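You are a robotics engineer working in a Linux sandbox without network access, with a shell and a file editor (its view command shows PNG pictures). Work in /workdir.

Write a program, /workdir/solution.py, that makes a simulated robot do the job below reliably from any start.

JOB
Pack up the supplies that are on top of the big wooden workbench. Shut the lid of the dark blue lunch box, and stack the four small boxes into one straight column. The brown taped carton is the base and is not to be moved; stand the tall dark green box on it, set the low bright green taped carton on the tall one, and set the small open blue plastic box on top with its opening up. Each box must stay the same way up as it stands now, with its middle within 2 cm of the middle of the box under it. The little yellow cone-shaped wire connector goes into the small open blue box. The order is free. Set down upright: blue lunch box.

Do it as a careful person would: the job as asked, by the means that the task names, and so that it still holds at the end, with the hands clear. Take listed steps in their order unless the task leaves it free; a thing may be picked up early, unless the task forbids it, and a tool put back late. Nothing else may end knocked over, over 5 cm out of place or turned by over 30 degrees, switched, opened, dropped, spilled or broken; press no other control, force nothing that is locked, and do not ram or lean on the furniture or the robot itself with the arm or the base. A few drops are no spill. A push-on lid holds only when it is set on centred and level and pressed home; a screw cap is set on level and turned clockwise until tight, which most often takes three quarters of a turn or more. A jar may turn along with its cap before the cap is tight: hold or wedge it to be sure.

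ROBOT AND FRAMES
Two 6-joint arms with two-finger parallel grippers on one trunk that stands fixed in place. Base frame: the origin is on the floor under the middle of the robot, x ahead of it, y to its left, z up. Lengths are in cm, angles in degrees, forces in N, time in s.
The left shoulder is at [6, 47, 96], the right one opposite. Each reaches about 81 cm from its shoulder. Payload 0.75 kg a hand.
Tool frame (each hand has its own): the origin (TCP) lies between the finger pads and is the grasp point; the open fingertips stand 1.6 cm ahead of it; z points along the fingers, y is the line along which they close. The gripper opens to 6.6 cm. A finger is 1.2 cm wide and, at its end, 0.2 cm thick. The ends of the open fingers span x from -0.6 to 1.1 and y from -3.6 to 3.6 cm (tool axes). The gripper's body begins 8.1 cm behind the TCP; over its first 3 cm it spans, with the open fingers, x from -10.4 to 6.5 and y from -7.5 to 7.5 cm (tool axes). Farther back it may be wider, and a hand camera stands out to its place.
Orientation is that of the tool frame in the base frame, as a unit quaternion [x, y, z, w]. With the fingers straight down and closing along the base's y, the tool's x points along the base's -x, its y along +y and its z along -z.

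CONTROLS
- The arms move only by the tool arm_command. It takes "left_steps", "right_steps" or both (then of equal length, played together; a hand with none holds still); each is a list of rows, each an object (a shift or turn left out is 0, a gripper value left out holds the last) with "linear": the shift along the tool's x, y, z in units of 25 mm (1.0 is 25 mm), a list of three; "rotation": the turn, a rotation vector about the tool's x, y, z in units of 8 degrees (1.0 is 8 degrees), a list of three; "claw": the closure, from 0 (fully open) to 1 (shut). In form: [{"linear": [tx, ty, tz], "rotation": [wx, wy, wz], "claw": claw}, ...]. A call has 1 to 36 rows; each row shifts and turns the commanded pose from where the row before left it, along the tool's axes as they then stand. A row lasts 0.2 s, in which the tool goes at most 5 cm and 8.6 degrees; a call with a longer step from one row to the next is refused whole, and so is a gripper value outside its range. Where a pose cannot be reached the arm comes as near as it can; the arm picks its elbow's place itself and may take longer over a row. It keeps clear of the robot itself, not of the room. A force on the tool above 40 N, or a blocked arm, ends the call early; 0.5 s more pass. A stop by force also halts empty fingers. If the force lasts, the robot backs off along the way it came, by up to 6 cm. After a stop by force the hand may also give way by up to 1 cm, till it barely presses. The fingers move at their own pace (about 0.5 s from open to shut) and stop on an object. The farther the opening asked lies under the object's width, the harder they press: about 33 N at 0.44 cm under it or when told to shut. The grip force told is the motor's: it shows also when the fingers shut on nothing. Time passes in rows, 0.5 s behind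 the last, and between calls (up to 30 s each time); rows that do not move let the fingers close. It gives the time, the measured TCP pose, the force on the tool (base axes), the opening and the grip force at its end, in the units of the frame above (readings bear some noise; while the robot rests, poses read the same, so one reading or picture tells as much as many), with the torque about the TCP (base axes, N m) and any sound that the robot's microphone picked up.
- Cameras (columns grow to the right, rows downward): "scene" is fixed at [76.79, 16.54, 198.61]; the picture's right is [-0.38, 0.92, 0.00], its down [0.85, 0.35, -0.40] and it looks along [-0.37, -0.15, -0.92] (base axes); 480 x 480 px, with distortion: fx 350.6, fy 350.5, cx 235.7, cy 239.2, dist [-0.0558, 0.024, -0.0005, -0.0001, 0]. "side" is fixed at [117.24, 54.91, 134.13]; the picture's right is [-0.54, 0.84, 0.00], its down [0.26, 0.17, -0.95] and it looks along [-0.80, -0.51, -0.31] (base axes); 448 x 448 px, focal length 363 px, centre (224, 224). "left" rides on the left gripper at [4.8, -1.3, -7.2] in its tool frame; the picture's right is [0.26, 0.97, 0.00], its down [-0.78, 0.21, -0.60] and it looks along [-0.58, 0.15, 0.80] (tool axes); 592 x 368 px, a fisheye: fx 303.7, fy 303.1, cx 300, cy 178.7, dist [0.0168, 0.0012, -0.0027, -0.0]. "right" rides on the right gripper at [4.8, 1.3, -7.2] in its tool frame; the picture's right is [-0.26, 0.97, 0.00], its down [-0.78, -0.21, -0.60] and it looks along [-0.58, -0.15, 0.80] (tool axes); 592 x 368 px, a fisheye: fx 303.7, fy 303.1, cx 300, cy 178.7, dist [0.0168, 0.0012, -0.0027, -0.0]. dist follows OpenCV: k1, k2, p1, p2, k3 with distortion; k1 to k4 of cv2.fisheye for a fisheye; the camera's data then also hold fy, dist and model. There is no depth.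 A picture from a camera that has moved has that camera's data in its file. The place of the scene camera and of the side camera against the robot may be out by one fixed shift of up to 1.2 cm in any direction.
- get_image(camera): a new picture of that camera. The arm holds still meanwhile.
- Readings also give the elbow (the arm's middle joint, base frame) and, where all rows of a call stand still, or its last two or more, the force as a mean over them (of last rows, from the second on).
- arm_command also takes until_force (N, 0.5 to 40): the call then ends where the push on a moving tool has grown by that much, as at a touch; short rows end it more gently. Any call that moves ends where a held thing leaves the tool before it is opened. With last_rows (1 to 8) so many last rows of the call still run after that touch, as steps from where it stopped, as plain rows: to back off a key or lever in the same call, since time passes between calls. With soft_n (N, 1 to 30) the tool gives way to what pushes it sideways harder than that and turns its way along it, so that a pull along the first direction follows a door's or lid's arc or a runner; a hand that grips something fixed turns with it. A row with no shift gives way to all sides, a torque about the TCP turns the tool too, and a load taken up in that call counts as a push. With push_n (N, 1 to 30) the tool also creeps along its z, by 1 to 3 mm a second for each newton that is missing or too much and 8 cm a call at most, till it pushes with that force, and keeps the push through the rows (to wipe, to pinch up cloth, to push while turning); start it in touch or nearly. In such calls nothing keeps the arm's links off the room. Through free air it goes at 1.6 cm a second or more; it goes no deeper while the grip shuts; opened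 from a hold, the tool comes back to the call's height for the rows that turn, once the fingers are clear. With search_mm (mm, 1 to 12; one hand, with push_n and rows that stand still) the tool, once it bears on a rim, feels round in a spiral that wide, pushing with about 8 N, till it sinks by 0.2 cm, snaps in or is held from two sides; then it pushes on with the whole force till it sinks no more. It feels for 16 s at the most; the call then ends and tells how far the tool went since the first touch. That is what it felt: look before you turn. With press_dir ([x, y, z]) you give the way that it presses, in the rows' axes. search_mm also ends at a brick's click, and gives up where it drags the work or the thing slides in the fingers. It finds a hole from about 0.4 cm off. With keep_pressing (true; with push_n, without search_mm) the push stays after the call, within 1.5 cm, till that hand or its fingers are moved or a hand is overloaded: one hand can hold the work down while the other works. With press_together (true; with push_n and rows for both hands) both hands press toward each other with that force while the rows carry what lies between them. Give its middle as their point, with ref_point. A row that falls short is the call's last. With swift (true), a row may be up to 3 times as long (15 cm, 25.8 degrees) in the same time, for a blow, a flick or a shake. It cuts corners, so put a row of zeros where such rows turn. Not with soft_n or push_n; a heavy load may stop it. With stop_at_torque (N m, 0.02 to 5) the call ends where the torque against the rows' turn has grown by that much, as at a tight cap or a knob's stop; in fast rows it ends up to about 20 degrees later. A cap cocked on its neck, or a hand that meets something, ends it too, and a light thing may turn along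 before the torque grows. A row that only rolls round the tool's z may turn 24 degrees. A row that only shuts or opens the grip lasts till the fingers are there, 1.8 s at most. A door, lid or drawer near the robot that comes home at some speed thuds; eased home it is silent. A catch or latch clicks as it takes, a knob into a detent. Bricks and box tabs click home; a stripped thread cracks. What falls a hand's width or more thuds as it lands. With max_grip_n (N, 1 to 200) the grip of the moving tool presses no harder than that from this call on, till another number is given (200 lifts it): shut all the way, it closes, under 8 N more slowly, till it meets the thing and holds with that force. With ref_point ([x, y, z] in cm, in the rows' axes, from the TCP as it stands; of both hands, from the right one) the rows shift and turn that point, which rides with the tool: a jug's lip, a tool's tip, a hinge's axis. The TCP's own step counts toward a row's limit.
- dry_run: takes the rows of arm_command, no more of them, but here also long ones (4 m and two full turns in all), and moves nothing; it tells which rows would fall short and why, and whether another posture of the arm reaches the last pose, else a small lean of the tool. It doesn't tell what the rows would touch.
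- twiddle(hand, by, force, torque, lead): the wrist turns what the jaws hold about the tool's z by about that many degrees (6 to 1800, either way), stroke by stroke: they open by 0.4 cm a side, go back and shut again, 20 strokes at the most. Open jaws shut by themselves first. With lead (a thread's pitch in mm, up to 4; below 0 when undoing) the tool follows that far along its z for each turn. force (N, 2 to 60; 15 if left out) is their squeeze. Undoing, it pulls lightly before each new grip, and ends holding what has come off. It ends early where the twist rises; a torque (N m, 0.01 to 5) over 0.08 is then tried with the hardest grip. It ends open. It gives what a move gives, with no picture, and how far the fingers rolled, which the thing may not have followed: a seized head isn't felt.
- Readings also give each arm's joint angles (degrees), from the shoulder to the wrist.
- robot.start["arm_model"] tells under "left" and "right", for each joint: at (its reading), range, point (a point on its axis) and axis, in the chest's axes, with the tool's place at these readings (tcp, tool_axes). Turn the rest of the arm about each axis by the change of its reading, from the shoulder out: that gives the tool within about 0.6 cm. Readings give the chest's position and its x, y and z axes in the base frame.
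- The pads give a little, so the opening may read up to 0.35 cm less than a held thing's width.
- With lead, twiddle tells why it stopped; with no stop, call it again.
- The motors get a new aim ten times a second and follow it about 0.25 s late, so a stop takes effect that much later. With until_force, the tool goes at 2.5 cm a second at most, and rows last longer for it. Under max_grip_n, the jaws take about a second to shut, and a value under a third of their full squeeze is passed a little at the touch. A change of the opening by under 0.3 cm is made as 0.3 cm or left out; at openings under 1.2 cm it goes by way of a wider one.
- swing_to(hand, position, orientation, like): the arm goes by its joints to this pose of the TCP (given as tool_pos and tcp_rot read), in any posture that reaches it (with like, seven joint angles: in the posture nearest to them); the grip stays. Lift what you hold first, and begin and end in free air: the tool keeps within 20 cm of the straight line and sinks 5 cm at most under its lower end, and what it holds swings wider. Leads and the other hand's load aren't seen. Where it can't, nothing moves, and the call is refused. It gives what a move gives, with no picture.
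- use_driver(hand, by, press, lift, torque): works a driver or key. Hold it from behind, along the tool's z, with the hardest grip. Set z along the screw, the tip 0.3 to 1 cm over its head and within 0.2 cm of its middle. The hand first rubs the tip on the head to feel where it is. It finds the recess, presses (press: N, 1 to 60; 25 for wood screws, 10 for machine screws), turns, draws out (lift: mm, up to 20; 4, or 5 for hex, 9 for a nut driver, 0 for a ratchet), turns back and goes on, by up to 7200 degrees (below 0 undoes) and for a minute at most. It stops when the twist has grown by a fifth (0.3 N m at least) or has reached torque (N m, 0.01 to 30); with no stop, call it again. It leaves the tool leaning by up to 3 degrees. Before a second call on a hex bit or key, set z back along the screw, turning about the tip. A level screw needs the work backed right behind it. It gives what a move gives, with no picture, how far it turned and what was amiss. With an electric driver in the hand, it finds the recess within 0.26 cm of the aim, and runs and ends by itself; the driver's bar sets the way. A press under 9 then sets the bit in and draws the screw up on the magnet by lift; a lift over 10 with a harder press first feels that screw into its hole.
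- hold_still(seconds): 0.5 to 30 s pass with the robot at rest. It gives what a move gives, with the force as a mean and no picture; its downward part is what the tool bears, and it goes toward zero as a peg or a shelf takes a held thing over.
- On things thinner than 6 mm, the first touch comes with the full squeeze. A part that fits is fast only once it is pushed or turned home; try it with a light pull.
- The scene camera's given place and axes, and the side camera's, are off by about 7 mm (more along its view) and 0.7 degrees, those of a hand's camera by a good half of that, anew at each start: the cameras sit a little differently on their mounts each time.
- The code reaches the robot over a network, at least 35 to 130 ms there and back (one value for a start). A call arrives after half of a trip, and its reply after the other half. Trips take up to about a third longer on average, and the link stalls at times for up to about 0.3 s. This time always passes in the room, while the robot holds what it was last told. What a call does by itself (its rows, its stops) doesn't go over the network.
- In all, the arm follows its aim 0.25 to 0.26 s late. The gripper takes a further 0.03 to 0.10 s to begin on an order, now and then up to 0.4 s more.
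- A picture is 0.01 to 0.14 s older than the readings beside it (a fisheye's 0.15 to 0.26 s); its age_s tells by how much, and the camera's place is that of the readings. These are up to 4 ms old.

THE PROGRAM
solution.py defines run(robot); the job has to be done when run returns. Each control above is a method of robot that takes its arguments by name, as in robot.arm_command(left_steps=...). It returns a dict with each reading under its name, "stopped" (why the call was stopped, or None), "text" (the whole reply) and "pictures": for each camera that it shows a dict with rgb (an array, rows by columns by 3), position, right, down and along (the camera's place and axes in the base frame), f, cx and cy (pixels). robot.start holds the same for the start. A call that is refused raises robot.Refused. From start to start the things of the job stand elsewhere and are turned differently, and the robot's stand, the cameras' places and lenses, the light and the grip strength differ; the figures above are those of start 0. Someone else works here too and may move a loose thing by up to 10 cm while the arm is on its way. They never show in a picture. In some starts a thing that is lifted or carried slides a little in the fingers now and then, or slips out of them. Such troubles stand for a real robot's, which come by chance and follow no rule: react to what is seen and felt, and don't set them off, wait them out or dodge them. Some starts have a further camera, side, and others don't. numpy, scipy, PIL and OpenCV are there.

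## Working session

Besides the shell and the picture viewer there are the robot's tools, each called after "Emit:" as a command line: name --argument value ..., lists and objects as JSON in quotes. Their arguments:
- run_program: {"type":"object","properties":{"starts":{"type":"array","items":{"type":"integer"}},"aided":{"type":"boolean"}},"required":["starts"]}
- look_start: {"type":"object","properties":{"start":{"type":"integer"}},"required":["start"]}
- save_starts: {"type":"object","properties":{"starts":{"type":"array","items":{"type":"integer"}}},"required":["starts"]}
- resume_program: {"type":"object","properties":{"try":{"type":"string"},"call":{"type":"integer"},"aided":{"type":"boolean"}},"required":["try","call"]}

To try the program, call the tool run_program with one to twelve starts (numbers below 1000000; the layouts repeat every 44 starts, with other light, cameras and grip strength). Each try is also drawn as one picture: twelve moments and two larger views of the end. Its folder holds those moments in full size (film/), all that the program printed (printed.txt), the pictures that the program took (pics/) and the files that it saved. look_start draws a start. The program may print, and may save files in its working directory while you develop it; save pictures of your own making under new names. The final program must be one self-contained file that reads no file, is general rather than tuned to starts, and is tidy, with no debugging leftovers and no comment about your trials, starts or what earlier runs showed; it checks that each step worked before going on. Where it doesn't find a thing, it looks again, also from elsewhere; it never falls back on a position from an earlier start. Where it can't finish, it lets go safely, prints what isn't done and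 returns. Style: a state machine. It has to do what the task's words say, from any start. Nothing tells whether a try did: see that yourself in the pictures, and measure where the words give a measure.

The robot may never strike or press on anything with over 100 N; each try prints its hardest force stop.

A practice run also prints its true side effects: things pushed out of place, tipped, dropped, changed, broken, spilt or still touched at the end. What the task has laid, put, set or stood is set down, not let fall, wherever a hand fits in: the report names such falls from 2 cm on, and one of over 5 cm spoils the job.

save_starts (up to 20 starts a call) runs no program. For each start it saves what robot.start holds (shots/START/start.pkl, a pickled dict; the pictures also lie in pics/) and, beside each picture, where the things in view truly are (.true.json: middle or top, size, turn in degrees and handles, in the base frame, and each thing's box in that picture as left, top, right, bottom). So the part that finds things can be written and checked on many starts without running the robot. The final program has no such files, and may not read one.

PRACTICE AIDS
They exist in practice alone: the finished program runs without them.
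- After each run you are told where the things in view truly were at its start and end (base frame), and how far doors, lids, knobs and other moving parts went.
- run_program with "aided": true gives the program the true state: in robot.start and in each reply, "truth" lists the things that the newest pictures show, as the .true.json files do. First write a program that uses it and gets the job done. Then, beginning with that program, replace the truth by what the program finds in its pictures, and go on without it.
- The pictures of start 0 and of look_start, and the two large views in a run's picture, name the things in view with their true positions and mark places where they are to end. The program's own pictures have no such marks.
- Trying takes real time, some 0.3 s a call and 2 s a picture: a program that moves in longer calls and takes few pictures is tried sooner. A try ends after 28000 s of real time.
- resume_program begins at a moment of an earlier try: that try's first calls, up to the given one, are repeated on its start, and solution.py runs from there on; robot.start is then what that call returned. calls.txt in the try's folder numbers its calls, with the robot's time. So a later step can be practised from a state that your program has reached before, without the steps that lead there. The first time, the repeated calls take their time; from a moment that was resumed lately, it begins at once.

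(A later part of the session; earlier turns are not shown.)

```bash
cd /workdir/dev; cat parts/80_job.py; cat dbg.py dbg_run.py
```

```text
# --------------------------------------------------------------------------------------- job

class State(Enum):
    SURVEY = auto()
    SEARCH = auto()
    ALIGN = auto()
    PLAN = auto()
    LID = auto()
    PULL = auto()
    PICK = auto()
    STOW = auto()
    SET_ASIDE = auto()
    STACK = auto()
    CHECK = auto()
    RECOVER = auto()
    FINISH = auto()
    DONE = auto()


class Job:
    """The state machine: each state has a method of its name that returns the next state."""

    MOST_TROUBLES, MOST_TRANSFERS = 14, 30
    TRIES_AT_LID = TRIES_AT_SEARCH = 3

    def __init__(self, robot):
        self.world = World(robot)
        self.eyes = Eyes(robot, self.world)
        self.skills = Skills(self.world, self.eyes)
        self.failures = (Trouble, robot.Refused)
        self.troubles = Counter()
        self.transfer, self.transfers, self.missing = None, 0, []
        self.aligned = self.checked = False

    def run(self):
        state = State.SURVEY
        while state is not State.DONE:
            try:
                state = getattr(self, state.name.lower())()
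            except self.failures as trouble:
                print(f"{state.name}: {trouble}")
                self.troubles[state] += 1
                hopeless = (sum(self.troubles.values()) > self.MOST_TROUBLES
                            or self.troubles[State.SEARCH] >= self.TRIES_AT_SEARCH)
                state = State.FINISH if hopeless else State.RECOVER

    def survey(self):
        for arm in sorted(self.world.arms, key=lambda arm: -arm.pose[0, 3]):
            self.skills.park(arm)
        self.missing = self.eyes.survey(self.eyes.picture("scene"), self.world.standing())
        return State.SEARCH if self.missing else State.PLAN

    def search(self):
        """Look for what is missing from elsewhere. The boxes are stacked even without the connector."""
        for view in self.skills.other_views():
            self.missing = self.eyes.survey(view, self.missing, insist=True)
            if not self.missing:
                return State.PLAN
        if self.missing != [self.world.connector]:
            raise Trouble(f"the {self.missing[0].name} is not to be found")
        self.world.connector.pose = None
        return State.PLAN

    def align(self):
        """A first look by each hand from well away ties its camera to the scene camera."""
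        for arm in self.world.arms:
            box = min(self.world.boxes[1:], key=lambda box: norm(box.middle - arm.shoulder))
            arm.set_opening(WIDE_OPEN)
            self.skills.inspect(arm, box, distance=36, elevation=45, room=7)
            self.skills.park(arm)
        self.aligned = True
        return State.PLAN

    def plan(self):
        world = self.world
        stacked = world.column == world.boxes
        if not self.aligned:
            return State.ALIGN
        if not world.latched and self.troubles[State.LID] < self.TRIES_AT_LID:
            return State.LID
        if not self.checked and (stacked or world.pile != world.column):
            return State.CHECK
        if stacked or self.transfers >= self.MOST_TRANSFERS:
            return State.FINISH
        self.transfers += 1
        self.transfer = Planner(world).next_transfer()
        return State.PICK if self.transfer.press is None else State.PULL

    def lid(self):
        self.skills.shut_lid()
        return State.SURVEY

    def pull(self):
        self.skills.pull(self.transfer)
        return State.SURVEY

    def pick(self):
        self.checked = False
        self.skills.pick(self.transfer)
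        if self.transfer.thing is self.world.connector:
            return State.STOW
        return State.STACK if self.transfer.support else State.SET_ASIDE

    def stow(self):
        self.skills.stow(self.transfer.arm)
        self.world.whim = 0.0
        return State.SURVEY

    def set_aside(self):
        self.skills.set_down(self.transfer, self.transfer.place @ inverse(self.transfer.arm.grip))
        return State.SURVEY

    def stack(self):
        self.skills.stack(self.transfer)
        self.world.whim = 0.0
        return State.SURVEY

    def check(self):
        self.skills.measure_pile()
        self.checked = True
        return State.PLAN

    def recover(self):
        """Empty the hands, park them, and start afresh from what the cameras show."""
        for arm in sorted(self.world.arms, key=lambda arm: arm.load is not None):
            if arm.load:
                self.skills.put_back(self.transfer)
            self.skills.withdraw(arm)
        for arm in self.world.arms:
            arm.forget_error()
        self.aligned = self.checked = False
        self.world.whim += 0.6
        return State.SURVEY

    def finish(self):
        """Leave the hands empty and clear, and tell how the job stands."""
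        world = self.world
        for arm in sorted(world.arms, key=lambda arm: arm.load is not None):
            with contextlib.suppress(*self.failures):
                if arm.load:
                    self.skills.put_back(self.transfer)
            with contextlib.suppress(*self.failures):
                if arm.load:
                    arm.touch_down(arm.pose, arm.pose[2, 3] - BENCH)
                    self.skills.let_go(arm, self.transfer.grasp)
                self.skills.withdraw(arm)
        undone = [f"the {thing.name} was not found" for thing in self.missing]
        undone += [f"the {box.name} is not on the column" for box in world.boxes[len(world.column):]]
        if not undone and not self.checked:
            undone.append("the column could not be measured")
        if not world.stowed:
            undone.append("the wire connector is not in the open box")
        if not world.latched:
            undone.append("the lunch box's lid is not latched")
        print("Not done: " + "; ".join(undone) if undone else "The job is done.")
        return State.DONE


def run(robot):
    Job(robot).run()


# ---- debug tail
import pickle, time, traceback
np.set_printoptions(linewidth=200, suppress=True, precision=2)
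NAMES = {'brown carton': 'box of cabinet screws', 'tall dark green box': 'screw box', 'bright green carton': 'box of brads',
         'open blue box': 'wall box', 'wire connector': 'wire connector', 'lunch box': 'lunch box'}
LOG = open('log.txt', 'w')
def log(*a): print(*a, file=LOG, flush=True)
class Proxy:
    def __init__(s, robot): s.r = robot; s.start = robot.start; s.Refused = robot.Refused; s.n = 0; s.calls = [('start', {}, robot.start)]; s.truth = {}; s.seen(robot.start); s.pic = 0
    def seen(s, o):
        for t in o.get('truth', []) or []:
            if t['centre'][0] < 78 or t['name'] != 'wire connector': s.truth[t['name']] = t
    def __getattr__(s, n):
        def f(**k):
            o = getattr(s.r, n)(**k); s.n += 1; s.seen(o)
            if n != 'get_image':
                h = k.get('hand') or ('left' if 'left_steps' in k else 'right')
                extra = [l for l in o['text'].split('\n') if not l.startswith(('stops so far', 'stopped in', 'left_', 'right_', 'chest', 'time_s', 'left joints', 'right joints', 'truth'))]
                log('  #%d t%.0f %s %s' % (s.n, o['time_s'], h[0], len(k.get(h + '_steps', [])) or n), np.array(o[h + '_tool_pos']), 'q', np.delete(o[h + '_joint angles'], 2).round().astype(int),
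                    'F', np.round(o[h + '_ft_force']).astype(int), 'w', o[h + '_gripper_width'], o[h + '_finger_force'], {a: b for a, b in k.items() if n == 'arm_command' and 'steps' not in a} or '', o['stopped'] or '', str(extra)[:300] if extra else '')
            else: s.pic += 1; log('  #%d pic %s' % (s.n, k['camera']))
            return o
        return f
FITS = []
def drawfit(im, f, col=(255, 0, 255)):
    rel = f.relative(f.state); eye = inverse(rel)[:3, 3]
    for e in f.shape.edges:
        m, h = e.middle, e.half
        if max((eye - m) @ a for a in e.faces) > 0:
            uv = f.view.pixels(carry(rel, m + np.linspace(-1, 1, 9)[:, None] * h))
            if np.abs(uv).max() < 3000: cv2.polylines(im, [(uv * 8).astype(np.int32)], False, col, 1, cv2.LINE_AA, 3)
def instrument(P):
    import copy
    def wrapm(cls, name, after=None, before=None):
        old = getattr(cls, name)
        def new(self, *a, **k):
            if before: before(self, *a, **k)
            r = old(self, *a, **k)
            if after: after(self, r, *a, **k)
            return r
        setattr(cls, name, new)
    def init_after(f, r, *a, **k): f.made = (P.n, f.view.pose.copy(), f.view.open.copy() if f.view.fisheye else None)
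    wrapm(Fit, '__init__', init_after)
    def polish_after(f, r, *a, **k):
        if not f.view.fisheye or len(f.shape.edges) == 6 and f.outline <= .9: return
        im = getattr(f.view, 'im', None)
        if im is None: im = f.view.im = (f.view.rgb * (0.7 + 0.3 * f.view.open[..., None])).astype(np.uint8); f.view.k = 0
        drawfit(im, f, (255, 0, 255) if sound(f) else (255, 0, 0)); f.view.k += 1
        txt = '#%d f%.2f s%.2f o%.2f x%.1f' % (P.n, f.fill, f.shown, f.outline, norm(f.state))
        cv2.putText(im, txt, (3, 368 - 16 * f.view.k + 10), 0, 0.5, (0, 0, 0), 3); cv2.putText(im, txt, (3, 368 - 16 * f.view.k + 10), 0, 0.5, (255, 255, 0), 1)
        cv2.imwrite('fit%03d.jpg' % P.n, im[..., ::-1])
        log('    fit', f.shape.size, txt, 'pose', f.pose[:3, 3], 'yaw%.1f lean%.1f' % (heading(f.pose[:3, 0]), lean(f.pose)), 'cam', (f.state @ f.doubt.T)[6:])
        if DUMP: pickle.dump(dict(rgb=f.view.rgb.astype(np.uint8), view={k: getattr(f.view, k) for k in ('focal', 'centre', 'fisheye', 'distortion')}, pose=f.made[1], open=f.made[2] > .5, size=f.shape.size, guess=f.guess, doubt=f.doubt, pivot=f.pivot, blocks=f.blocks, balls=f.balls, state=f.state), open('fit%03d_%d.pkl' % (P.n, f.view.k), 'wb'))
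    wrapm(Fit, 'polish', lambda f, r, *a: len(f.shape.edges) == 6 and polish_after(f, r)); wrapm(Fit, 'solve', lambda f, r: polish_after(r, r))
    def follow_after(arm, r, path, *a, **k): log('    follow miss', between(arm.pose_at(path[-1]), arm.pose), 'dq', arm.joints - path[-1], 'moved', (path[-1] - path[0]).round(1))
    wrapm(Arm, 'follow', follow_after)
    def tr(name):
        t = P.truth.get(NAMES[name]); return '' if not t else 'truth %s yaw %s tilt %s' % (t['centre'], t.get('yaw'), t.get('tilt'))
    def survey_after(e, r, *a, **k):
        for t in a[1]: log('    survey', t.name, None if t.pose is None else (t.middle, round(float(heading(t.pose[:3, 0])))), tr(t.name))
        log('    missing', [t.name for t in r])
    wrapm(Eyes, 'survey', survey_after)
    def spilt_after(e, r, view):
        box = e.world.open_box; mouth = grid(*[cells(l - 1, 0.2) for l in box.size[:2]], [box.size[2] / 2]); red, green, blue = view.sample(view.rgb, view.pixels(carry(inverse(view.pose) @ box.pose, mouth))[None])[0].T
        log('    == spilt', r, 'count', ((blue < 0.85 * green - 2) & (red < 90)).sum(), tr('wire connector'), tr('open blue box'))
    wrapm(Eyes, 'spilt', spilt_after)
    wrapm(Skills, 'measure_pile', lambda s, r: [log('    == pile', b.name, s.world.offset(b), tr(b.name)) for b in s.world.pile[1:]])
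    wrapm(Eyes, 'sight', lambda e, r, arm, thing, *a, **k: log('    sight', arm.side, thing.name, 'OK' if r else 'FAIL', 'err', arm.error, 'rel', (inverse(thing.pose) @ arm.pose)[:3, 3], tr(thing.name)))
    def tdesc(s, t): log('==', t.arm.side, t.thing.name, 'pitch %.0f' % np.degrees(np.arcsin(-t.grasp.poses[2, 2])), t.grasp.poses[:3, 3], 'gate %.1f' % t.grasp.gates, None if t.place is None else (t.place[:3, 3], round(float(heading(t.place[:3, 0])))), t.support and t.support.name)
    wrapm(Skills, 'reach', before=tdesc)
    W = {}
    def g_after(e, now, w, box, prior):
        ref = e.world.under(box); a, b = P.truth.get(NAMES[box.name]), P.truth.get(NAMES[ref.name])
        ray = now[:3, 3] - (w.pose @ w.mount)[:3, 3]; h = ray * [1, 1, 0] / norm(ray[:2]); B = np.array([h, np.cross(Z, h), Z])
        er = None if not a or not b else [B @ ((p[:3, 3] - ref.middle) - (np.array(a['centre']) - b['centre'])) for p in (prior, W['seen'], now)]
        log('    watch', 'off', e.world.offset(box) + now[:3, 3] - box.middle, 'lean %.1f' % lean(now), 'd%.0f el%.0f' % (norm(ray), -np.degrees(np.arcsin(ray[2] / norm(ray)))), *([] if er is None else ['ERR prior', er[0], 'seen', er[1], 'fused', er[2], 'tilt', a.get('tilt')]))
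    wrapm(Eyes, 'measure', lambda e, r, *a: W.update(seen=r)); wrapm(Eyes, 'gauge', g_after)
    wrapm(Arm, 'touch_down', lambda arm, r, goal, *a, **k: log('    == touched at %.1f above goal' % (arm.pose[2, 3] - goal[2, 3]), a))
    for st in State:
        if hasattr(Job, st.name.lower()): wrapm(Job, st.name.lower(), before=lambda j, n=st.name: log('=====', n, 'cpu %.0f' % time.process_time()))
    oldinit = Trouble.__init__
    def ti(s, *a): oldinit(s, *a); log('!!!!', *a)
    Trouble.__init__ = ti
    return wrapm
DUMP = True
def run(robot):
    P = Proxy(robot); instrument(P)
    try: Job(P).run()
    except Exception: log(traceback.format_exc()); print(traceback.format_exc()[-700:])
```

```bash
cd /workdir/dev; cat parts/15_paint.py | cut -c1-200; cat parts/20_shapes.py parts/30_view.py
```

```text
class Paint(IntEnum):
    BLUE = 0
    NAVY = 1
    GREEN = 2
    DARK = 3
    YELLOW = 4
    BROWN = 5
    TAPE = 6
    GREEN_SIDE = 7
    BROWN_SIDE = 8
    GLOSSY_DARK = 9
    GLOSSY_BLUE = 10
    FINGER = 11


# ------------------------------------------------------------------------------------ shapes

@dataclass
class Edge:
    """A straight edge, where two faces meet or where two paints meet on one face."""
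    middle: np.ndarray
    half: np.ndarray
    faces: tuple
    paint: Paint
    inward: np.ndarray
    radius: float = 0.0
    crease_shift: np.ndarray = 0.0


class Shape:
    """What a camera sees of a thing: small coloured patches of its surface, and its edges."""

    def __init__(self, size):
        self.size = np.array(size, float)
        self.points, self.normals = np.zeros((0, 3)), np.zeros((0, 3))
        self.areas, self.paints = np.zeros(0), np.zeros(0, int)
        self.edges = []

    def add_patches(self, points, normals, area, paints):
        count = len(points)
        self.points = np.r_[self.points, points]
        self.normals = np.r_[self.normals, np.broadcast_to(normals, (count, 3))]
        self.areas = np.r_[self.areas, np.broadcast_to(area, count)]
        self.paints = np.r_[self.paints, np.broadcast_to(paints, count)]

    def add_block(self, size, paint_at, spacing, pose=np.eye(4)):
        """The six faces of a block; paint_at(points, normal) tells their colours."""
        size = np.array(size, float)
        for axis, side in itertools.product(range(3), (-1, 1)):
            ranges = [cells(length, spacing) for length in size]
            ranges[axis] = [side * size[axis] / 2]
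            points, normal = grid(*ranges), side * np.eye(3)[axis]
            self.add_patches(carry(pose, points), pose[:3, :3] @ normal,
                             size.prod() / size[axis] / len(points), paint_at(points, normal))

    def add_prism(self, ring, height, paint, spacing, pose, taper=1.0):
        """A solid on a convex ring of floor points; its top is the ring shrunk to `taper`."""
        low, high = carry(pose, ring), carry(pose, ring * taper + Z * height)
        axis, foot, head = pose[:3, 2], low.mean(0), high.mean(0)
        sides = np.cross(np.roll(low, -1, 0) - low, high - low)
        normals = sides / norm(sides)[:, None]
        for i, j in zip(range(-1, len(ring) - 1), range(len(ring))):
            length = norm(low[j] - low[i])
            for near, far, normal in (((low[i], low[j]), (high[i], high[j]), normals[i]),
                                      ((low[i], low[j]), (foot, foot), -axis),
                                      ((high[i], high[j]), (head, head), axis)):
                depth = norm(np.cross(far[0] - near[0], near[1] - near[0])) / norm(near[1] - near[0])
                u, v = grid(cells(1, spacing / length) + 0.5, cells(1, spacing / depth) + 0.5).T[..., None]
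                points = (1 - v) * (near[0] + u * (near[1] - near[0])) + v * (far[0] + u * (far[1] - far[0]))
                widths = (1 - v[:, 0]) * norm(near[1] - near[0]) + v[:, 0] * norm(far[1] - far[0])
                self.add_patches(points, normal, widths * depth / len(points), paint)
            for a, b, other, radius in ((low[i], low[j], -axis, 0), (high[i], high[j], axis, 0),
                                        (low[j], high[j], normals[j], 1e-6)):
                self.edges.append(Edge((a + b) / 2, (b - a) / 2, (normals[i], other), paint,
                                       -normals[i] - other, radius))

    def add_outline(self, paint, corner=0.0, wall=0.0):
        """The twelve edges; upright ones may be rounded, and an open top has walls."""
        for axis, a, b in itertools.product(range(3), (-1, 1), (-1, 1)):
            along, first, second = np.roll(np.eye(3), -axis, 0) * [[1], [a], [b]]
            outward = first + second
            self.edges.append(Edge(outward * self.size / 2, along * (self.size / 2 - corner),
                                   (first, second), paint, -outward, corner * (axis == 2),
                                   -wall * (outward - Z) * (outward[2] > 0)))


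def plain_box(size, paint, corner, wall=0.0):
    shape = Shape(size)
    shape.add_block(size, lambda points, normal: paint, 0.7)
    shape.add_outline(paint, corner, wall)
    return shape


def taped_carton(size, paint, labelled, tape_width, tape_drop):
    """Tape runs along the top and down both ends; either long side may bear the label."""
    length, _, height = size

    def paint_at(points, normal):
        taped = (np.abs(points[:, 1]) < tape_width / 2) & (points[:, 2] > height / 2 - tape_drop)
        return np.where(taped, Paint.TAPE, labelled if normal[1] else paint)

    shape = Shape(size)
    shape.add_block(size, paint_at, 0.55)
    shape.add_outline(paint)
    for side in (-1, 1):
        across = side * Y * tape_width / 2
        shape.edges.append(Edge(across + Z * height / 2, X * length / 2, (Z,), paint, side * Y))
        for end in (-X, X):
            middle = end * length / 2 + across + Z * (height - tape_drop) / 2
            shape.edges.append(Edge(middle, Z * tape_drop / 2, (end,), paint, side * Y))
        middle = side * X * length / 2 + Z * (height / 2 - tape_drop)
        shape.edges.append(Edge(middle, Y * tape_width / 2, (side * X,), paint, -Z))
    return shape


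def rounded(length, width, radius, steps):
    """The ring of floor points of a rectangle with round corners, anticlockwise."""
    return np.array([turn(2, 90 * corner + angle) @ X * radius
                     + np.sign(turn(2, 90 * corner + 45) @ X) * [length / 2 - radius, width / 2 - radius, 0]
                     for corner in range(4) for angle in cells(90, 90 / steps) + 45])


def winged_cone(lying_towards=None):
    """The connector, on its wide end or on its side with its tip towards a heading."""
    shape, frame = Shape((2.4, 1.5, 2.4)), np.eye(4)
    if lying_towards is not None:
        frame = pose_of(-0.6 * Z, turn(2, lying_towards) @ turn(1, 98) @ turn(2, 90))
    shape.add_prism(rounded(1.5, 1.5, 0.75, 3), 2.4, Paint.YELLOW, 0.2, frame @ pose_of(-1.2 * Z), 0.55)
    for side in (-1, 1):
        shape.add_block((0.52, 0.2, 1.0), lambda points, normal: Paint.YELLOW, 0.2,
                        frame @ pose_of((side * 0.94, 0, -0.45)))
    return shape


def fingertips(opening):
    """The outline of the fingers' ends as the hand's own camera sees it, in the tool frame."""
    shape = Shape((2.6, opening, 2.8))
    for side in (-1, 1):
        corners = (np.array([(1.39, 1.31, -1.2), (0.81, 0.16, 1.6), (0.81, 0, 1.6), (-0.17, 0, 1.6),
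                             (-1.18, 0.28, -1.2)]) + Y * opening / 2) * [1, side, 1]
        shape.add_patches(corners.mean(0)[None], X - Z, 1.0, Paint.FINGER)
        for a, b in corners[[(0, 1), (2, 3), (3, 4)], :]:
            shape.edges.append(Edge((a + b) / 2, (b - a) / 2, (X - Z,), Paint.FINGER,
                                    corners.mean(0) - (a + b) / 2))
    return shape


LUNCH_BOX_SIZE = np.array([13.9, 21.1, 4.3])
LID_THICKNESS = 2.4
HINGE = np.array([-7.1, 0.0, 2.25])


def lid_pose(angle):
    """The lid's frame in the lunch box's: its origin is the middle of the lid's underside."""
    return pose_of(HINGE, turn(1, -angle)) @ pose_of(-HINGE * X)


def lunch_box(angle):
    shape = Shape(LUNCH_BOX_SIZE)
    ring = rounded(*LUNCH_BOX_SIZE[:2], 2.2, 2)
    shape.add_prism(ring, LUNCH_BOX_SIZE[2], Paint.NAVY, 1.2, pose_of(LUNCH_BOX_SIZE * Z / 2, turn(0, 180)), 0.9)
    shape.add_prism(ring, LID_THICKNESS, Paint.NAVY, 1.2, lid_pose(angle), 0.92)
    return shape

# ------------------------------------------------------------------------------------ seeing

WOOD_TINT = np.array([0.12, -0.25])


def camera_pose(picture):
    axes = Rotation.from_matrix(np.transpose([picture[key] for key in ("right", "down", "along")]))
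    return pose_of(picture["position"], axes.as_matrix())


class View:
    """One picture, with its camera and how well each pixel matches each paint."""

    def __init__(self, picture, camera=None):
        self.camera, self.pose = camera, camera_pose(picture)
        self.focal = np.array([picture["f"], picture.get("fy", picture["f"])])
        self.centre = np.array([picture["cx"], picture["cy"]])
        self.fisheye = picture.get("model") == "fisheye"
        self.distortion = np.array(picture.get("dist", np.zeros(5)), float)
        self.rgb = np.asarray(picture["rgb"], np.float32)
        self.opponent = cv2.GaussianBlur(self.rgb, (0, 0), 0.6) @ np.float32(
            [[0.33, 2.0, 0.0], [0.34, -2.0, 1.3], [0.33, 0.0, -1.3]])
        self.matches = self.match_paints()
        self.open = np.ones(self.rgb.shape[:2], np.float32)

    def match_paints(self):
        """Colours are taken as log ratios, with the bare wood in the picture as the reference."""
        logs = np.log(cv2.GaussianBlur(self.rgb, (0, 0), 1.0 if self.fisheye else 0.6) + 4)
        red, blue, light = logs[..., 0] - logs[..., 1], logs[..., 2] - logs[..., 1], logs[..., 1]
        tint, level = WOOD_TINT, 5.0
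        for reach in (0.09, 0.05, 0.04):
            wood = (np.abs(red - tint[0]) < reach) & (np.abs(blue - tint[1]) < reach + 0.02)
            wood &= light > 4.6
            if wood.mean() > 0.03:
                tint, level = np.median([red[wood], blue[wood]], axis=1), np.median(light[wood])
        red, blue, light = red + WOOD_TINT[0] - tint[0], blue + WOOD_TINT[1] - tint[1], light - level
        grey = ramp(np.hypot(red - 0.03, blue + 0.04), 0.15, 0.09)
        match = np.zeros((len(Paint),) + red.shape, np.float32)
        match[Paint.BLUE] = (ramp(red, -0.08, -0.2) * ramp(blue, -0.02, 0.1)
                             * ramp(red + 0.8 * blue, 0.04, -0.04))
        match[Paint.NAVY] = (ramp(blue, 0.08, 0.2) * ramp(red, 0.0, -0.05)
                             * ramp(red + 0.8 * blue, -0.04, 0.04))
        match[Paint.GREEN] = ramp(red, 0.0, -0.14) * ramp(blue, -0.1, -0.18)
        match[Paint.DARK] = (ramp(light, -0.15, -0.45) * ramp(red, 0.03, -0.06) * ramp(red, -0.3, -0.2)
                             * ramp(blue, 0.12, 0.04) * ramp(blue, -0.26, -0.18))
        match[Paint.YELLOW] = ramp(blue, -0.48, -0.62) * ramp(red, 0.32, 0.24) * ramp(red, -0.05, 0.03)
        match[Paint.BROWN] = (ramp(red, 0.12, 0.18) * ramp(red, 0.36, 0.3)
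                              * ramp(blue, -0.2, -0.28) * ramp(blue, -0.56, -0.46))
        match[Paint.TAPE] = np.maximum(
            ramp(blue - red * 0.5, -0.42, -0.52) * ramp(red, 0.02, 0.1) * ramp(red, 0.32, 0.26),
            0.5 * ramp(light, 0.15, 0.3))
        match[Paint.GREEN_SIDE] = np.maximum(match[Paint.GREEN], 0.7 * grey)
        match[Paint.BROWN_SIDE] = np.maximum(match[Paint.BROWN], 0.7 * grey)
        cool = ramp(red, 0.02, -0.03) * ramp(red, -0.22, -0.15) * ramp(np.abs(blue + 0.04), 0.14, 0.08)
        match[Paint.GLOSSY_DARK] = np.max([match[Paint.DARK], 0.8 * cool * ramp(light, 0.6, -0.1), 0.55 * grey,
                                           0.55 * ramp(light, -0.3, -0.55) * ramp(blue, 0.12, 0.04)], axis=0)
        glare = ramp(light, -0.3, -0.05) * ramp(blue, -0.07, -0.02) * ramp(red, 0.01, -0.03) * ramp(red, -0.3, -0.2)
        match[Paint.GLOSSY_BLUE] = np.maximum(match[Paint.BLUE], glare * (0.65 + 0.3 * ramp(blue - red, 0.04, 0.16)))
        match[Paint.FINGER] = ramp(self.opponent[..., 0], 95, 70)
        return match

    def pixels(self, points):
        """Where points given in the camera's frame show."""
        k = self.distortion
        if self.fisheye:
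            radius = norm(points[..., :2])[..., None] + 1e-9
            angle = np.arctan2(radius, points[..., 2:])
            square = angle * angle
            bent = angle * (1 + square * (k[0] + square * (k[1] + square * (k[2] + square * k[3]))))
            flat = points[..., :2] * np.where(angle < 1.6, bent, angle) / radius
        else:
            flat = points[..., :2] / np.maximum(points[..., 2:], 1e-3)
            square = (flat * flat).sum(-1, keepdims=True)
            skew = k[[3, 2]] * square + 2 * flat * (flat @ k[[3, 2]])[..., None]
            flat = flat * (1 + square * (k[0] + square * (k[1] + square * k[4]))) + skew
        return flat * self.focal + self.centre

    @staticmethod
    def sample(image, pixels):
        """The image's values at rows of pixels; zero outside it."""
        pixels = np.clip(pixels, -9, 9999).astype(np.float32)
        return cv2.remap(image, pixels[..., 0], pixels[..., 1], cv2.INTER_LINEAR)

    def cover(self, shape, relative, chosen):
        """Per pose of the shape in the camera's frame: the area of its patches that matches
        their paint, and the area of them that shows at all (both in pixels)."""
        points = carry(relative, shape.points[chosen])
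        normals = shape.normals[chosen] @ np.swapaxes(relative[..., :3, :3], -1, -2)
        facing = np.maximum(-(normals * points).sum(-1), 0) / norm(points) ** 3
        pixels = self.pixels(points)
        areas = facing * shape.areas[chosen] * self.focal.prod() * self.sample(self.open, pixels)
        matching = np.zeros(len(relative))
        for paint in np.unique(shape.paints[chosen]):
            mine = shape.paints[chosen] == paint
            matching += (self.sample(self.matches[paint], pixels[:, mine]) * areas[:, mine]).sum(-1)
        return matching, areas.sum(-1)


def hidden_behind(eye, points, blocks, balls):
    """Which points are hidden from the eye by blocks (pose, size) or balls (x, y, z, radius)."""
    hidden = np.zeros(len(points), bool)
    for pose, size in blocks:
        origin = carry(inverse(pose), eye[None])
        rays = carry(inverse(pose), points) - origin + 1e-9
        ends = (np.multiply.outer([-0.5, 0.5], size)[:, None] - origin) / rays
        enter, leave = ends.min(0).max(-1), ends.max(0).min(-1)
        hidden |= (enter < leave) & (leave > 0) & (enter < 0.995)
    if len(balls):
        rays, middles = points - eye, balls[:, :3] - eye
        nearest = np.clip(rays @ middles.T / norm(rays)[:, None] ** 2, 0, 1)
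        hidden |= (norm(nearest[..., None] * rays[:, None] - middles) < balls[:, 3]).any(-1)
    return hidden


class Fit:
    """The pose of a shape that best explains a view.

    Both the shape and the camera may be off from where they are thought to be. `doubt` holds the
    standard deviations of the shape's shift and turn along its own axes; `camera_doubt` is the
    square root of the covariance of the camera's shift and turn about `pivot`.
    """

    def __init__(self, view, shape, guess, doubt, camera_doubt=np.zeros((6, 0)), pivot=np.zeros(3),
                 blocks=(), balls=()):
        self.view, self.shape, self.guess, self.pivot = view, shape, guess, pivot
        self.camera_guess, self.blocks, self.balls = view.pose, blocks, balls
        own_doubt = np.kron(np.eye(2), guess[:3, :3]) * doubt
        self.doubt = block_diag(own_doubt[:, np.array(doubt) > 0], camera_doubt)
        self.state = np.zeros(self.doubt.shape[1])
        self.covariance = np.eye(len(self.state))
        self.area = self.fill = self.shown = self.outline = self.edges = 0.0

    def poses(self, states):
        """The shape's and the camera's poses for states counted in standard deviations."""
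        values = states @ self.doubt.T
        return (twist(values[..., :6], self.guess[:3, 3]) @ self.guess,
                twist(values[..., 6:], self.pivot) @ self.camera_guess)

    def relative(self, states):
        pose, camera = self.poses(states)
        return inverse(camera) @ pose

    @property
    def pose(self):
        return self.poses(self.state)[0]

    @property
    def camera(self):
        return self.poses(self.state)[1]

    def unhidden(self, points):
        pose, camera = self.poses(self.state)
        return ~hidden_behind(camera[:3, 3], carry(pose, points), self.blocks, self.balls)

    def patches_in_sight(self, most):
        eye = inverse(self.relative(self.state))[:3, 3]
        rays = eye - self.shape.points
        facing = (rays * self.shape.normals).sum(-1) > -0.15 * norm(rays)
        chosen = np.flatnonzero(facing & self.unhidden(self.shape.points))
        return np.sort(RANDOM.permutation(chosen)[:most])

    def search(self, rounds=12, tries=300, bar=0.5):
        """Random search for the pose whose patches cover the most colour that matches above a bar."""
        spread = np.eye(len(self.state)) * 1.3
        for step in range(rounds):
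            chosen = self.patches_in_sight(400 if step < rounds - 3 else 1000)
            if len(chosen) < 10:
                break
            states = self.state + RANDOM.normal(size=(tries * (1 if step else 4), len(spread))) @ spread
            matching, area = self.view.cover(self.shape, self.relative(states), chosen)
            score = (matching - bar * area) / (area.max() + 1) - 0.001 * (states ** 2).sum(-1)
            best = states[np.argsort(score)[-tries // 10:]]
            offsets = best - self.state
            spread = np.linalg.cholesky(0.7 * offsets.T @ offsets / len(best) * (0.6 if step else 0.4)
                                        + 0.35 * spread.T @ spread).T
            self.state = best[-tries // 20:].mean(0)
        return self.judge()

    def judge(self):
        """fill: how much of what shows has the right colour; shown: how much of the shape shows."""
        relative = self.relative(self.state)
        points = carry(relative, self.shape.points)
        facing = np.maximum(-(self.shape.normals @ relative[:3, :3].T * points).sum(-1), 0)
        whole = (facing / norm(points) ** 3 * self.shape.areas).sum() * self.view.focal.prod()
        chosen = self.patches_in_sight(None)
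        self.area = self.fill = self.shown = 0.0
        if len(chosen):
            matching, area = self.view.cover(self.shape, relative[None], chosen)
            self.area, self.fill, self.shown = area[0], matching[0] / (area[0] + 1), area[0] / (whole + 1)
        return self

    def edge_samples(self):
        """Points on the edges in sight, their directions, a point on the painted side of each,
        the paint, and whether it is a crease between two faces in sight."""
        eye = inverse(self.relative(self.state))[:3, 3]
        rows = []
        for index, edge in enumerate(self.shape.edges):
            middle, along = edge.middle, edge.half / norm(edge.half)
            ray = (eye - middle) / norm(eye - middle)
            seen = [ray @ face for face in edge.faces]
            crease = len(seen) == 2 and min(seen) > 0.04
            if max(seen) < 0.04 or (crease and edge.radius):
                continue
            if crease:
                middle = middle + edge.crease_shift
            elif edge.radius:
                aside = np.cross(along, ray) / norm(np.cross(along, ray))
                middle = middle + edge.radius * (edge.inward - aside * np.sign(aside @ edge.inward))
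            count = int(np.clip(norm(edge.half) * self.view.focal[0] / norm(eye - middle) / 1.5, 3, 30))
            for point in middle + np.outer(cells(1.85, 1.85 / count), edge.half):
                rows.append((point, along, edge.inward, edge.paint, crease, index))
        if not rows:
            return None
        columns = [np.array(column) for column in zip(*rows)]
        pixels = self.view.pixels(carry(self.relative(self.state), columns[0]))
        keep = self.unhidden(columns[0]) & (self.view.sample(self.view.open, pixels[None])[0] > 0.99)
        return [column[keep] for column in columns] if keep.sum() > 8 else None

    def find_edges(self, samples, reach):
        """Across each sample: the outward normal, where the picture's edge lies, and its weight."""
        points, along, inside, paints, creases = samples[:5]
        view, relative = self.view, self.relative(self.state)
        here, ahead, within = (view.pixels(carry(relative, points + step * 0.05))
                               for step in (0, along, inside))
        tangent = (ahead - here) / (norm(ahead - here)[:, None] + 1e-9)
        normal = tangent[:, ::-1] * [1, -1]
        normal *= np.where(((within - here) * normal).sum(-1) > 0, -1, 1)[:, None]
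        offsets = np.arange(-reach, reach + 0.1, 0.5)
        line = here[:, None] + offsets[:, None] * normal[:, None]
        normals, tangents = normal[:, None], tangent[:, None]
        step = sum(view.sample(view.opponent, line + normals + side * tangents)
                   - view.sample(view.opponent, line - normals + side * tangents)
                   for side in (-1.5, 0, 1.5)) / 3
        strength = norm(step)
        painted = np.zeros_like(strength)
        for paint in np.unique(paints):
            mine = paints == paint
            inner, outer = (view.sample(view.matches[paint], (line + side * normals)[mine])
                            for side in (-2, 2.5))
            painted[mine] = np.where(creases[mine, None], (inner + outer) / 3, inner * (1 - 0.6 * outer))
        clear = np.minimum(*(view.sample(view.open, line + side * normals) for side in (-2, 2))) > 0.99
        peak = (strength >= np.roll(strength, 1, 1)) & (strength >= np.roll(strength, -1, 1))
        worth = strength / (strength + 12) * ramp(strength, 3, 7) * (0.1 + painted) * peak * clear
        worth[:, [0, -1]] = 0
        best = np.clip((worth * np.exp(-(offsets / reach) ** 2)).argmax(1), 1, len(offsets) - 2)
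        before, top, after = (strength[np.arange(len(best)), best + i] for i in (-1, 0, 1))
        fine = np.clip(0.25 * (after - before) / (2 * top - before - after + 1e-6), -0.5, 0.5)
        found = here + (offsets[best] + fine)[:, None] * normal
        return normal, found, worth[np.arange(len(best)), best]

    def polish(self, reaches=(8, 6, 4, 3, 2, 2)):
        """Gauss-Newton steps that lay the shape's edges on the picture's."""
        size = len(self.state)
        for reach in reaches:
            samples = self.edge_samples()
            if samples is None:
                self.outline = self.edges = 0.0
                break
            normal, found, worth = self.find_edges(samples, reach)
            for _ in range(3):
                states = self.state + np.r_[np.zeros((1, size)), 0.01 * np.eye(size)]
                misses = ((self.view.pixels(carry(self.relative(states), samples[0])) - found)
                          * normal).sum(-1)
                slopes, miss = (misses[1:] - misses[0]) / 0.01, misses[0]
                weights = worth / (1 + (miss / (0.3 * reach)) ** 2) ** 2
                self.covariance = np.linalg.inv((slopes * weights) @ slopes.T + np.eye(size))
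                self.state = self.state - self.covariance @ (slopes @ (weights * miss) + self.state)
            met, outer = (np.abs(miss) < 1.2) & (worth > 0.12), ~samples[4]
            self.outline, self.edges = met[outer].sum() / max(outer.sum(), 1), met.mean()
            self.marks = found, worth, miss, samples
        return self.judge()

    def sketch(self):
        """A quick fit, for things that show small."""
        return max((copy.copy(self).search(8, 120, bar).polish((3, 2, 2)) for bar in (0.5, 0.7)), key=Fit.merit)

    def solve(self):
        """The best fit from the guess, from searches, and from random steps off the best so far."""
        best = copy.copy(self).polish((10, 10, 8, 6, 4, 3, 2, 2))
        for attempt in range(24):
            fit, reach = copy.copy(self), (8, 14, 18)[attempt % 3]
            if attempt < 6:
                fit.search(bar=(0.5, 0.85)[attempt % 2])
            else:
                fit.state = best.state * RANDOM.uniform(0.5, 1) + RANDOM.normal(size=len(fit.state)) * 0.7
            best = max(best, fit.polish((reach, reach, 8, 6, 4, 3, 2, 2)), key=Fit.merit)
            if best.edges > 0.9 - 0.01 * attempt and best.fill > 0.6:
                break
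        return best

    def merit(self):
        return self.edges * (1 + self.fill) - 0.005 * self.state @ self.state
```

```bash
cd /workdir/runs/031_start12; grep -n "=====" log.txt | head -60; cat printed.txt | tail -30
```

```text
1:===== SURVEY cpu 0
16:===== PLAN cpu 4
17:===== ALIGN cpu 4
35:===== PLAN cpu 6
36:===== LID cpu 6
66:===== RECOVER cpu 7
69:===== SURVEY cpu 7
78:===== PLAN cpu 9
79:===== ALIGN cpu 9
96:===== PLAN cpu 10
97:===== LID cpu 10
131:===== RECOVER cpu 11
136:===== SURVEY cpu 11
145:===== PLAN cpu 13
146:===== ALIGN cpu 13
163:===== PLAN cpu 15
164:===== LID cpu 15
193:===== SURVEY cpu 16
206:===== PLAN cpu 17
207:===== PICK cpu 17
245:===== STOW cpu 34
304:===== SURVEY cpu 35
312:===== PLAN cpu 36
313:===== PICK cpu 36
348:===== STACK cpu 38
384:===== RECOVER cpu 40
421:===== SURVEY cpu 40
429:===== PLAN cpu 41
430:===== ALIGN cpu 41
447:===== PLAN cpu 43
448:===== PICK cpu 43
494:===== STACK cpu 44
536:===== RECOVER cpu 47
587:===== SURVEY cpu 47
595:===== PLAN cpu 49
596:===== ALIGN cpu 49
620:===== PLAN cpu 50
621:===== PICK cpu 55
657:===== STACK cpu 57
701:===== RECOVER cpu 60
739:===== SURVEY cpu 60
747:===== PLAN cpu 61
748:===== ALIGN cpu 61
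765:===== PLAN cpu 63
766:===== PICK cpu 68
809:===== STACK cpu 69
854:===== RECOVER cpu 71
890:===== SURVEY cpu 71
898:===== PLAN cpu 72
899:===== ALIGN cpu 72
925:===== PLAN cpu 76
926:===== PICK cpu 80
1019:===== STACK cpu 87
1060:===== RECOVER cpu 90
1107:===== SURVEY cpu 90
1115:===== PLAN cpu 91
1116:===== ALIGN cpu 91
1133:===== PLAN cpu 95
1134:===== PICK cpu 99
1190:===== STACK cpu 108
LID: the lid's catch did not click
LID: the lid's catch did not click
STACK: the right arm stopped: stopped (right hand): the force on the tool passed its limit at 40 N (the readings are from after the stop); the commanded pose is now the measured one
STACK: the right arm stopped: stopped (right hand): the force on the tool passed its limit at 40 N (the readings are from after the stop); the commanded pose is now the measured one
STACK: the right arm stopped: stopped (right hand): the force on the tool passed its limit at 40 N (the readings are from after the stop); the commanded pose is now the measured one
STACK: the right arm stopped: stopped (right hand): the force on the tool passed its limit at 40 N (the readings are from after the stop); the commanded pose is now the measured one
STACK: the right arm stopped: stopped (right hand): the force on the tool passed its limit at 40 N (the readings are from after the stop); the commanded pose is now the measured one
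STACK: the right arm stopped: stopped (right hand): the force on the tool passed its limit at 40 N (the readings are from after the stop); the commanded pose is now the measured one
STACK: the right arm stopped: stopped (right hand): the force on the tool passed its limit at 40 N (the readings are from after the stop); the commanded pose is now the measured one
STACK: the right arm stopped: stopped (right hand): the force on the tool passed its limit at 40 N (the readings are from after the stop); the commanded pose is now the measured one
PICK: the tall dark green box does not show in front of the fingers
STACK: the right arm stopped: stopped (right hand): the force on the tool passed its limit at 40 N (the readings are from after the stop); the commanded pose is now the measured one
STACK: the right arm stopped: stopped (right hand): the force on the tool passed its limit at 40 N (the readings are from after the stop); the commanded pose is now the measured one
PICK: the fingers missed the tall dark green box
PICK: the tall dark green box does not show in front of the fingers
Not done: the tall dark green box is not on the column; the bright green carton is not on the column; the open blue box is not on the column
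```

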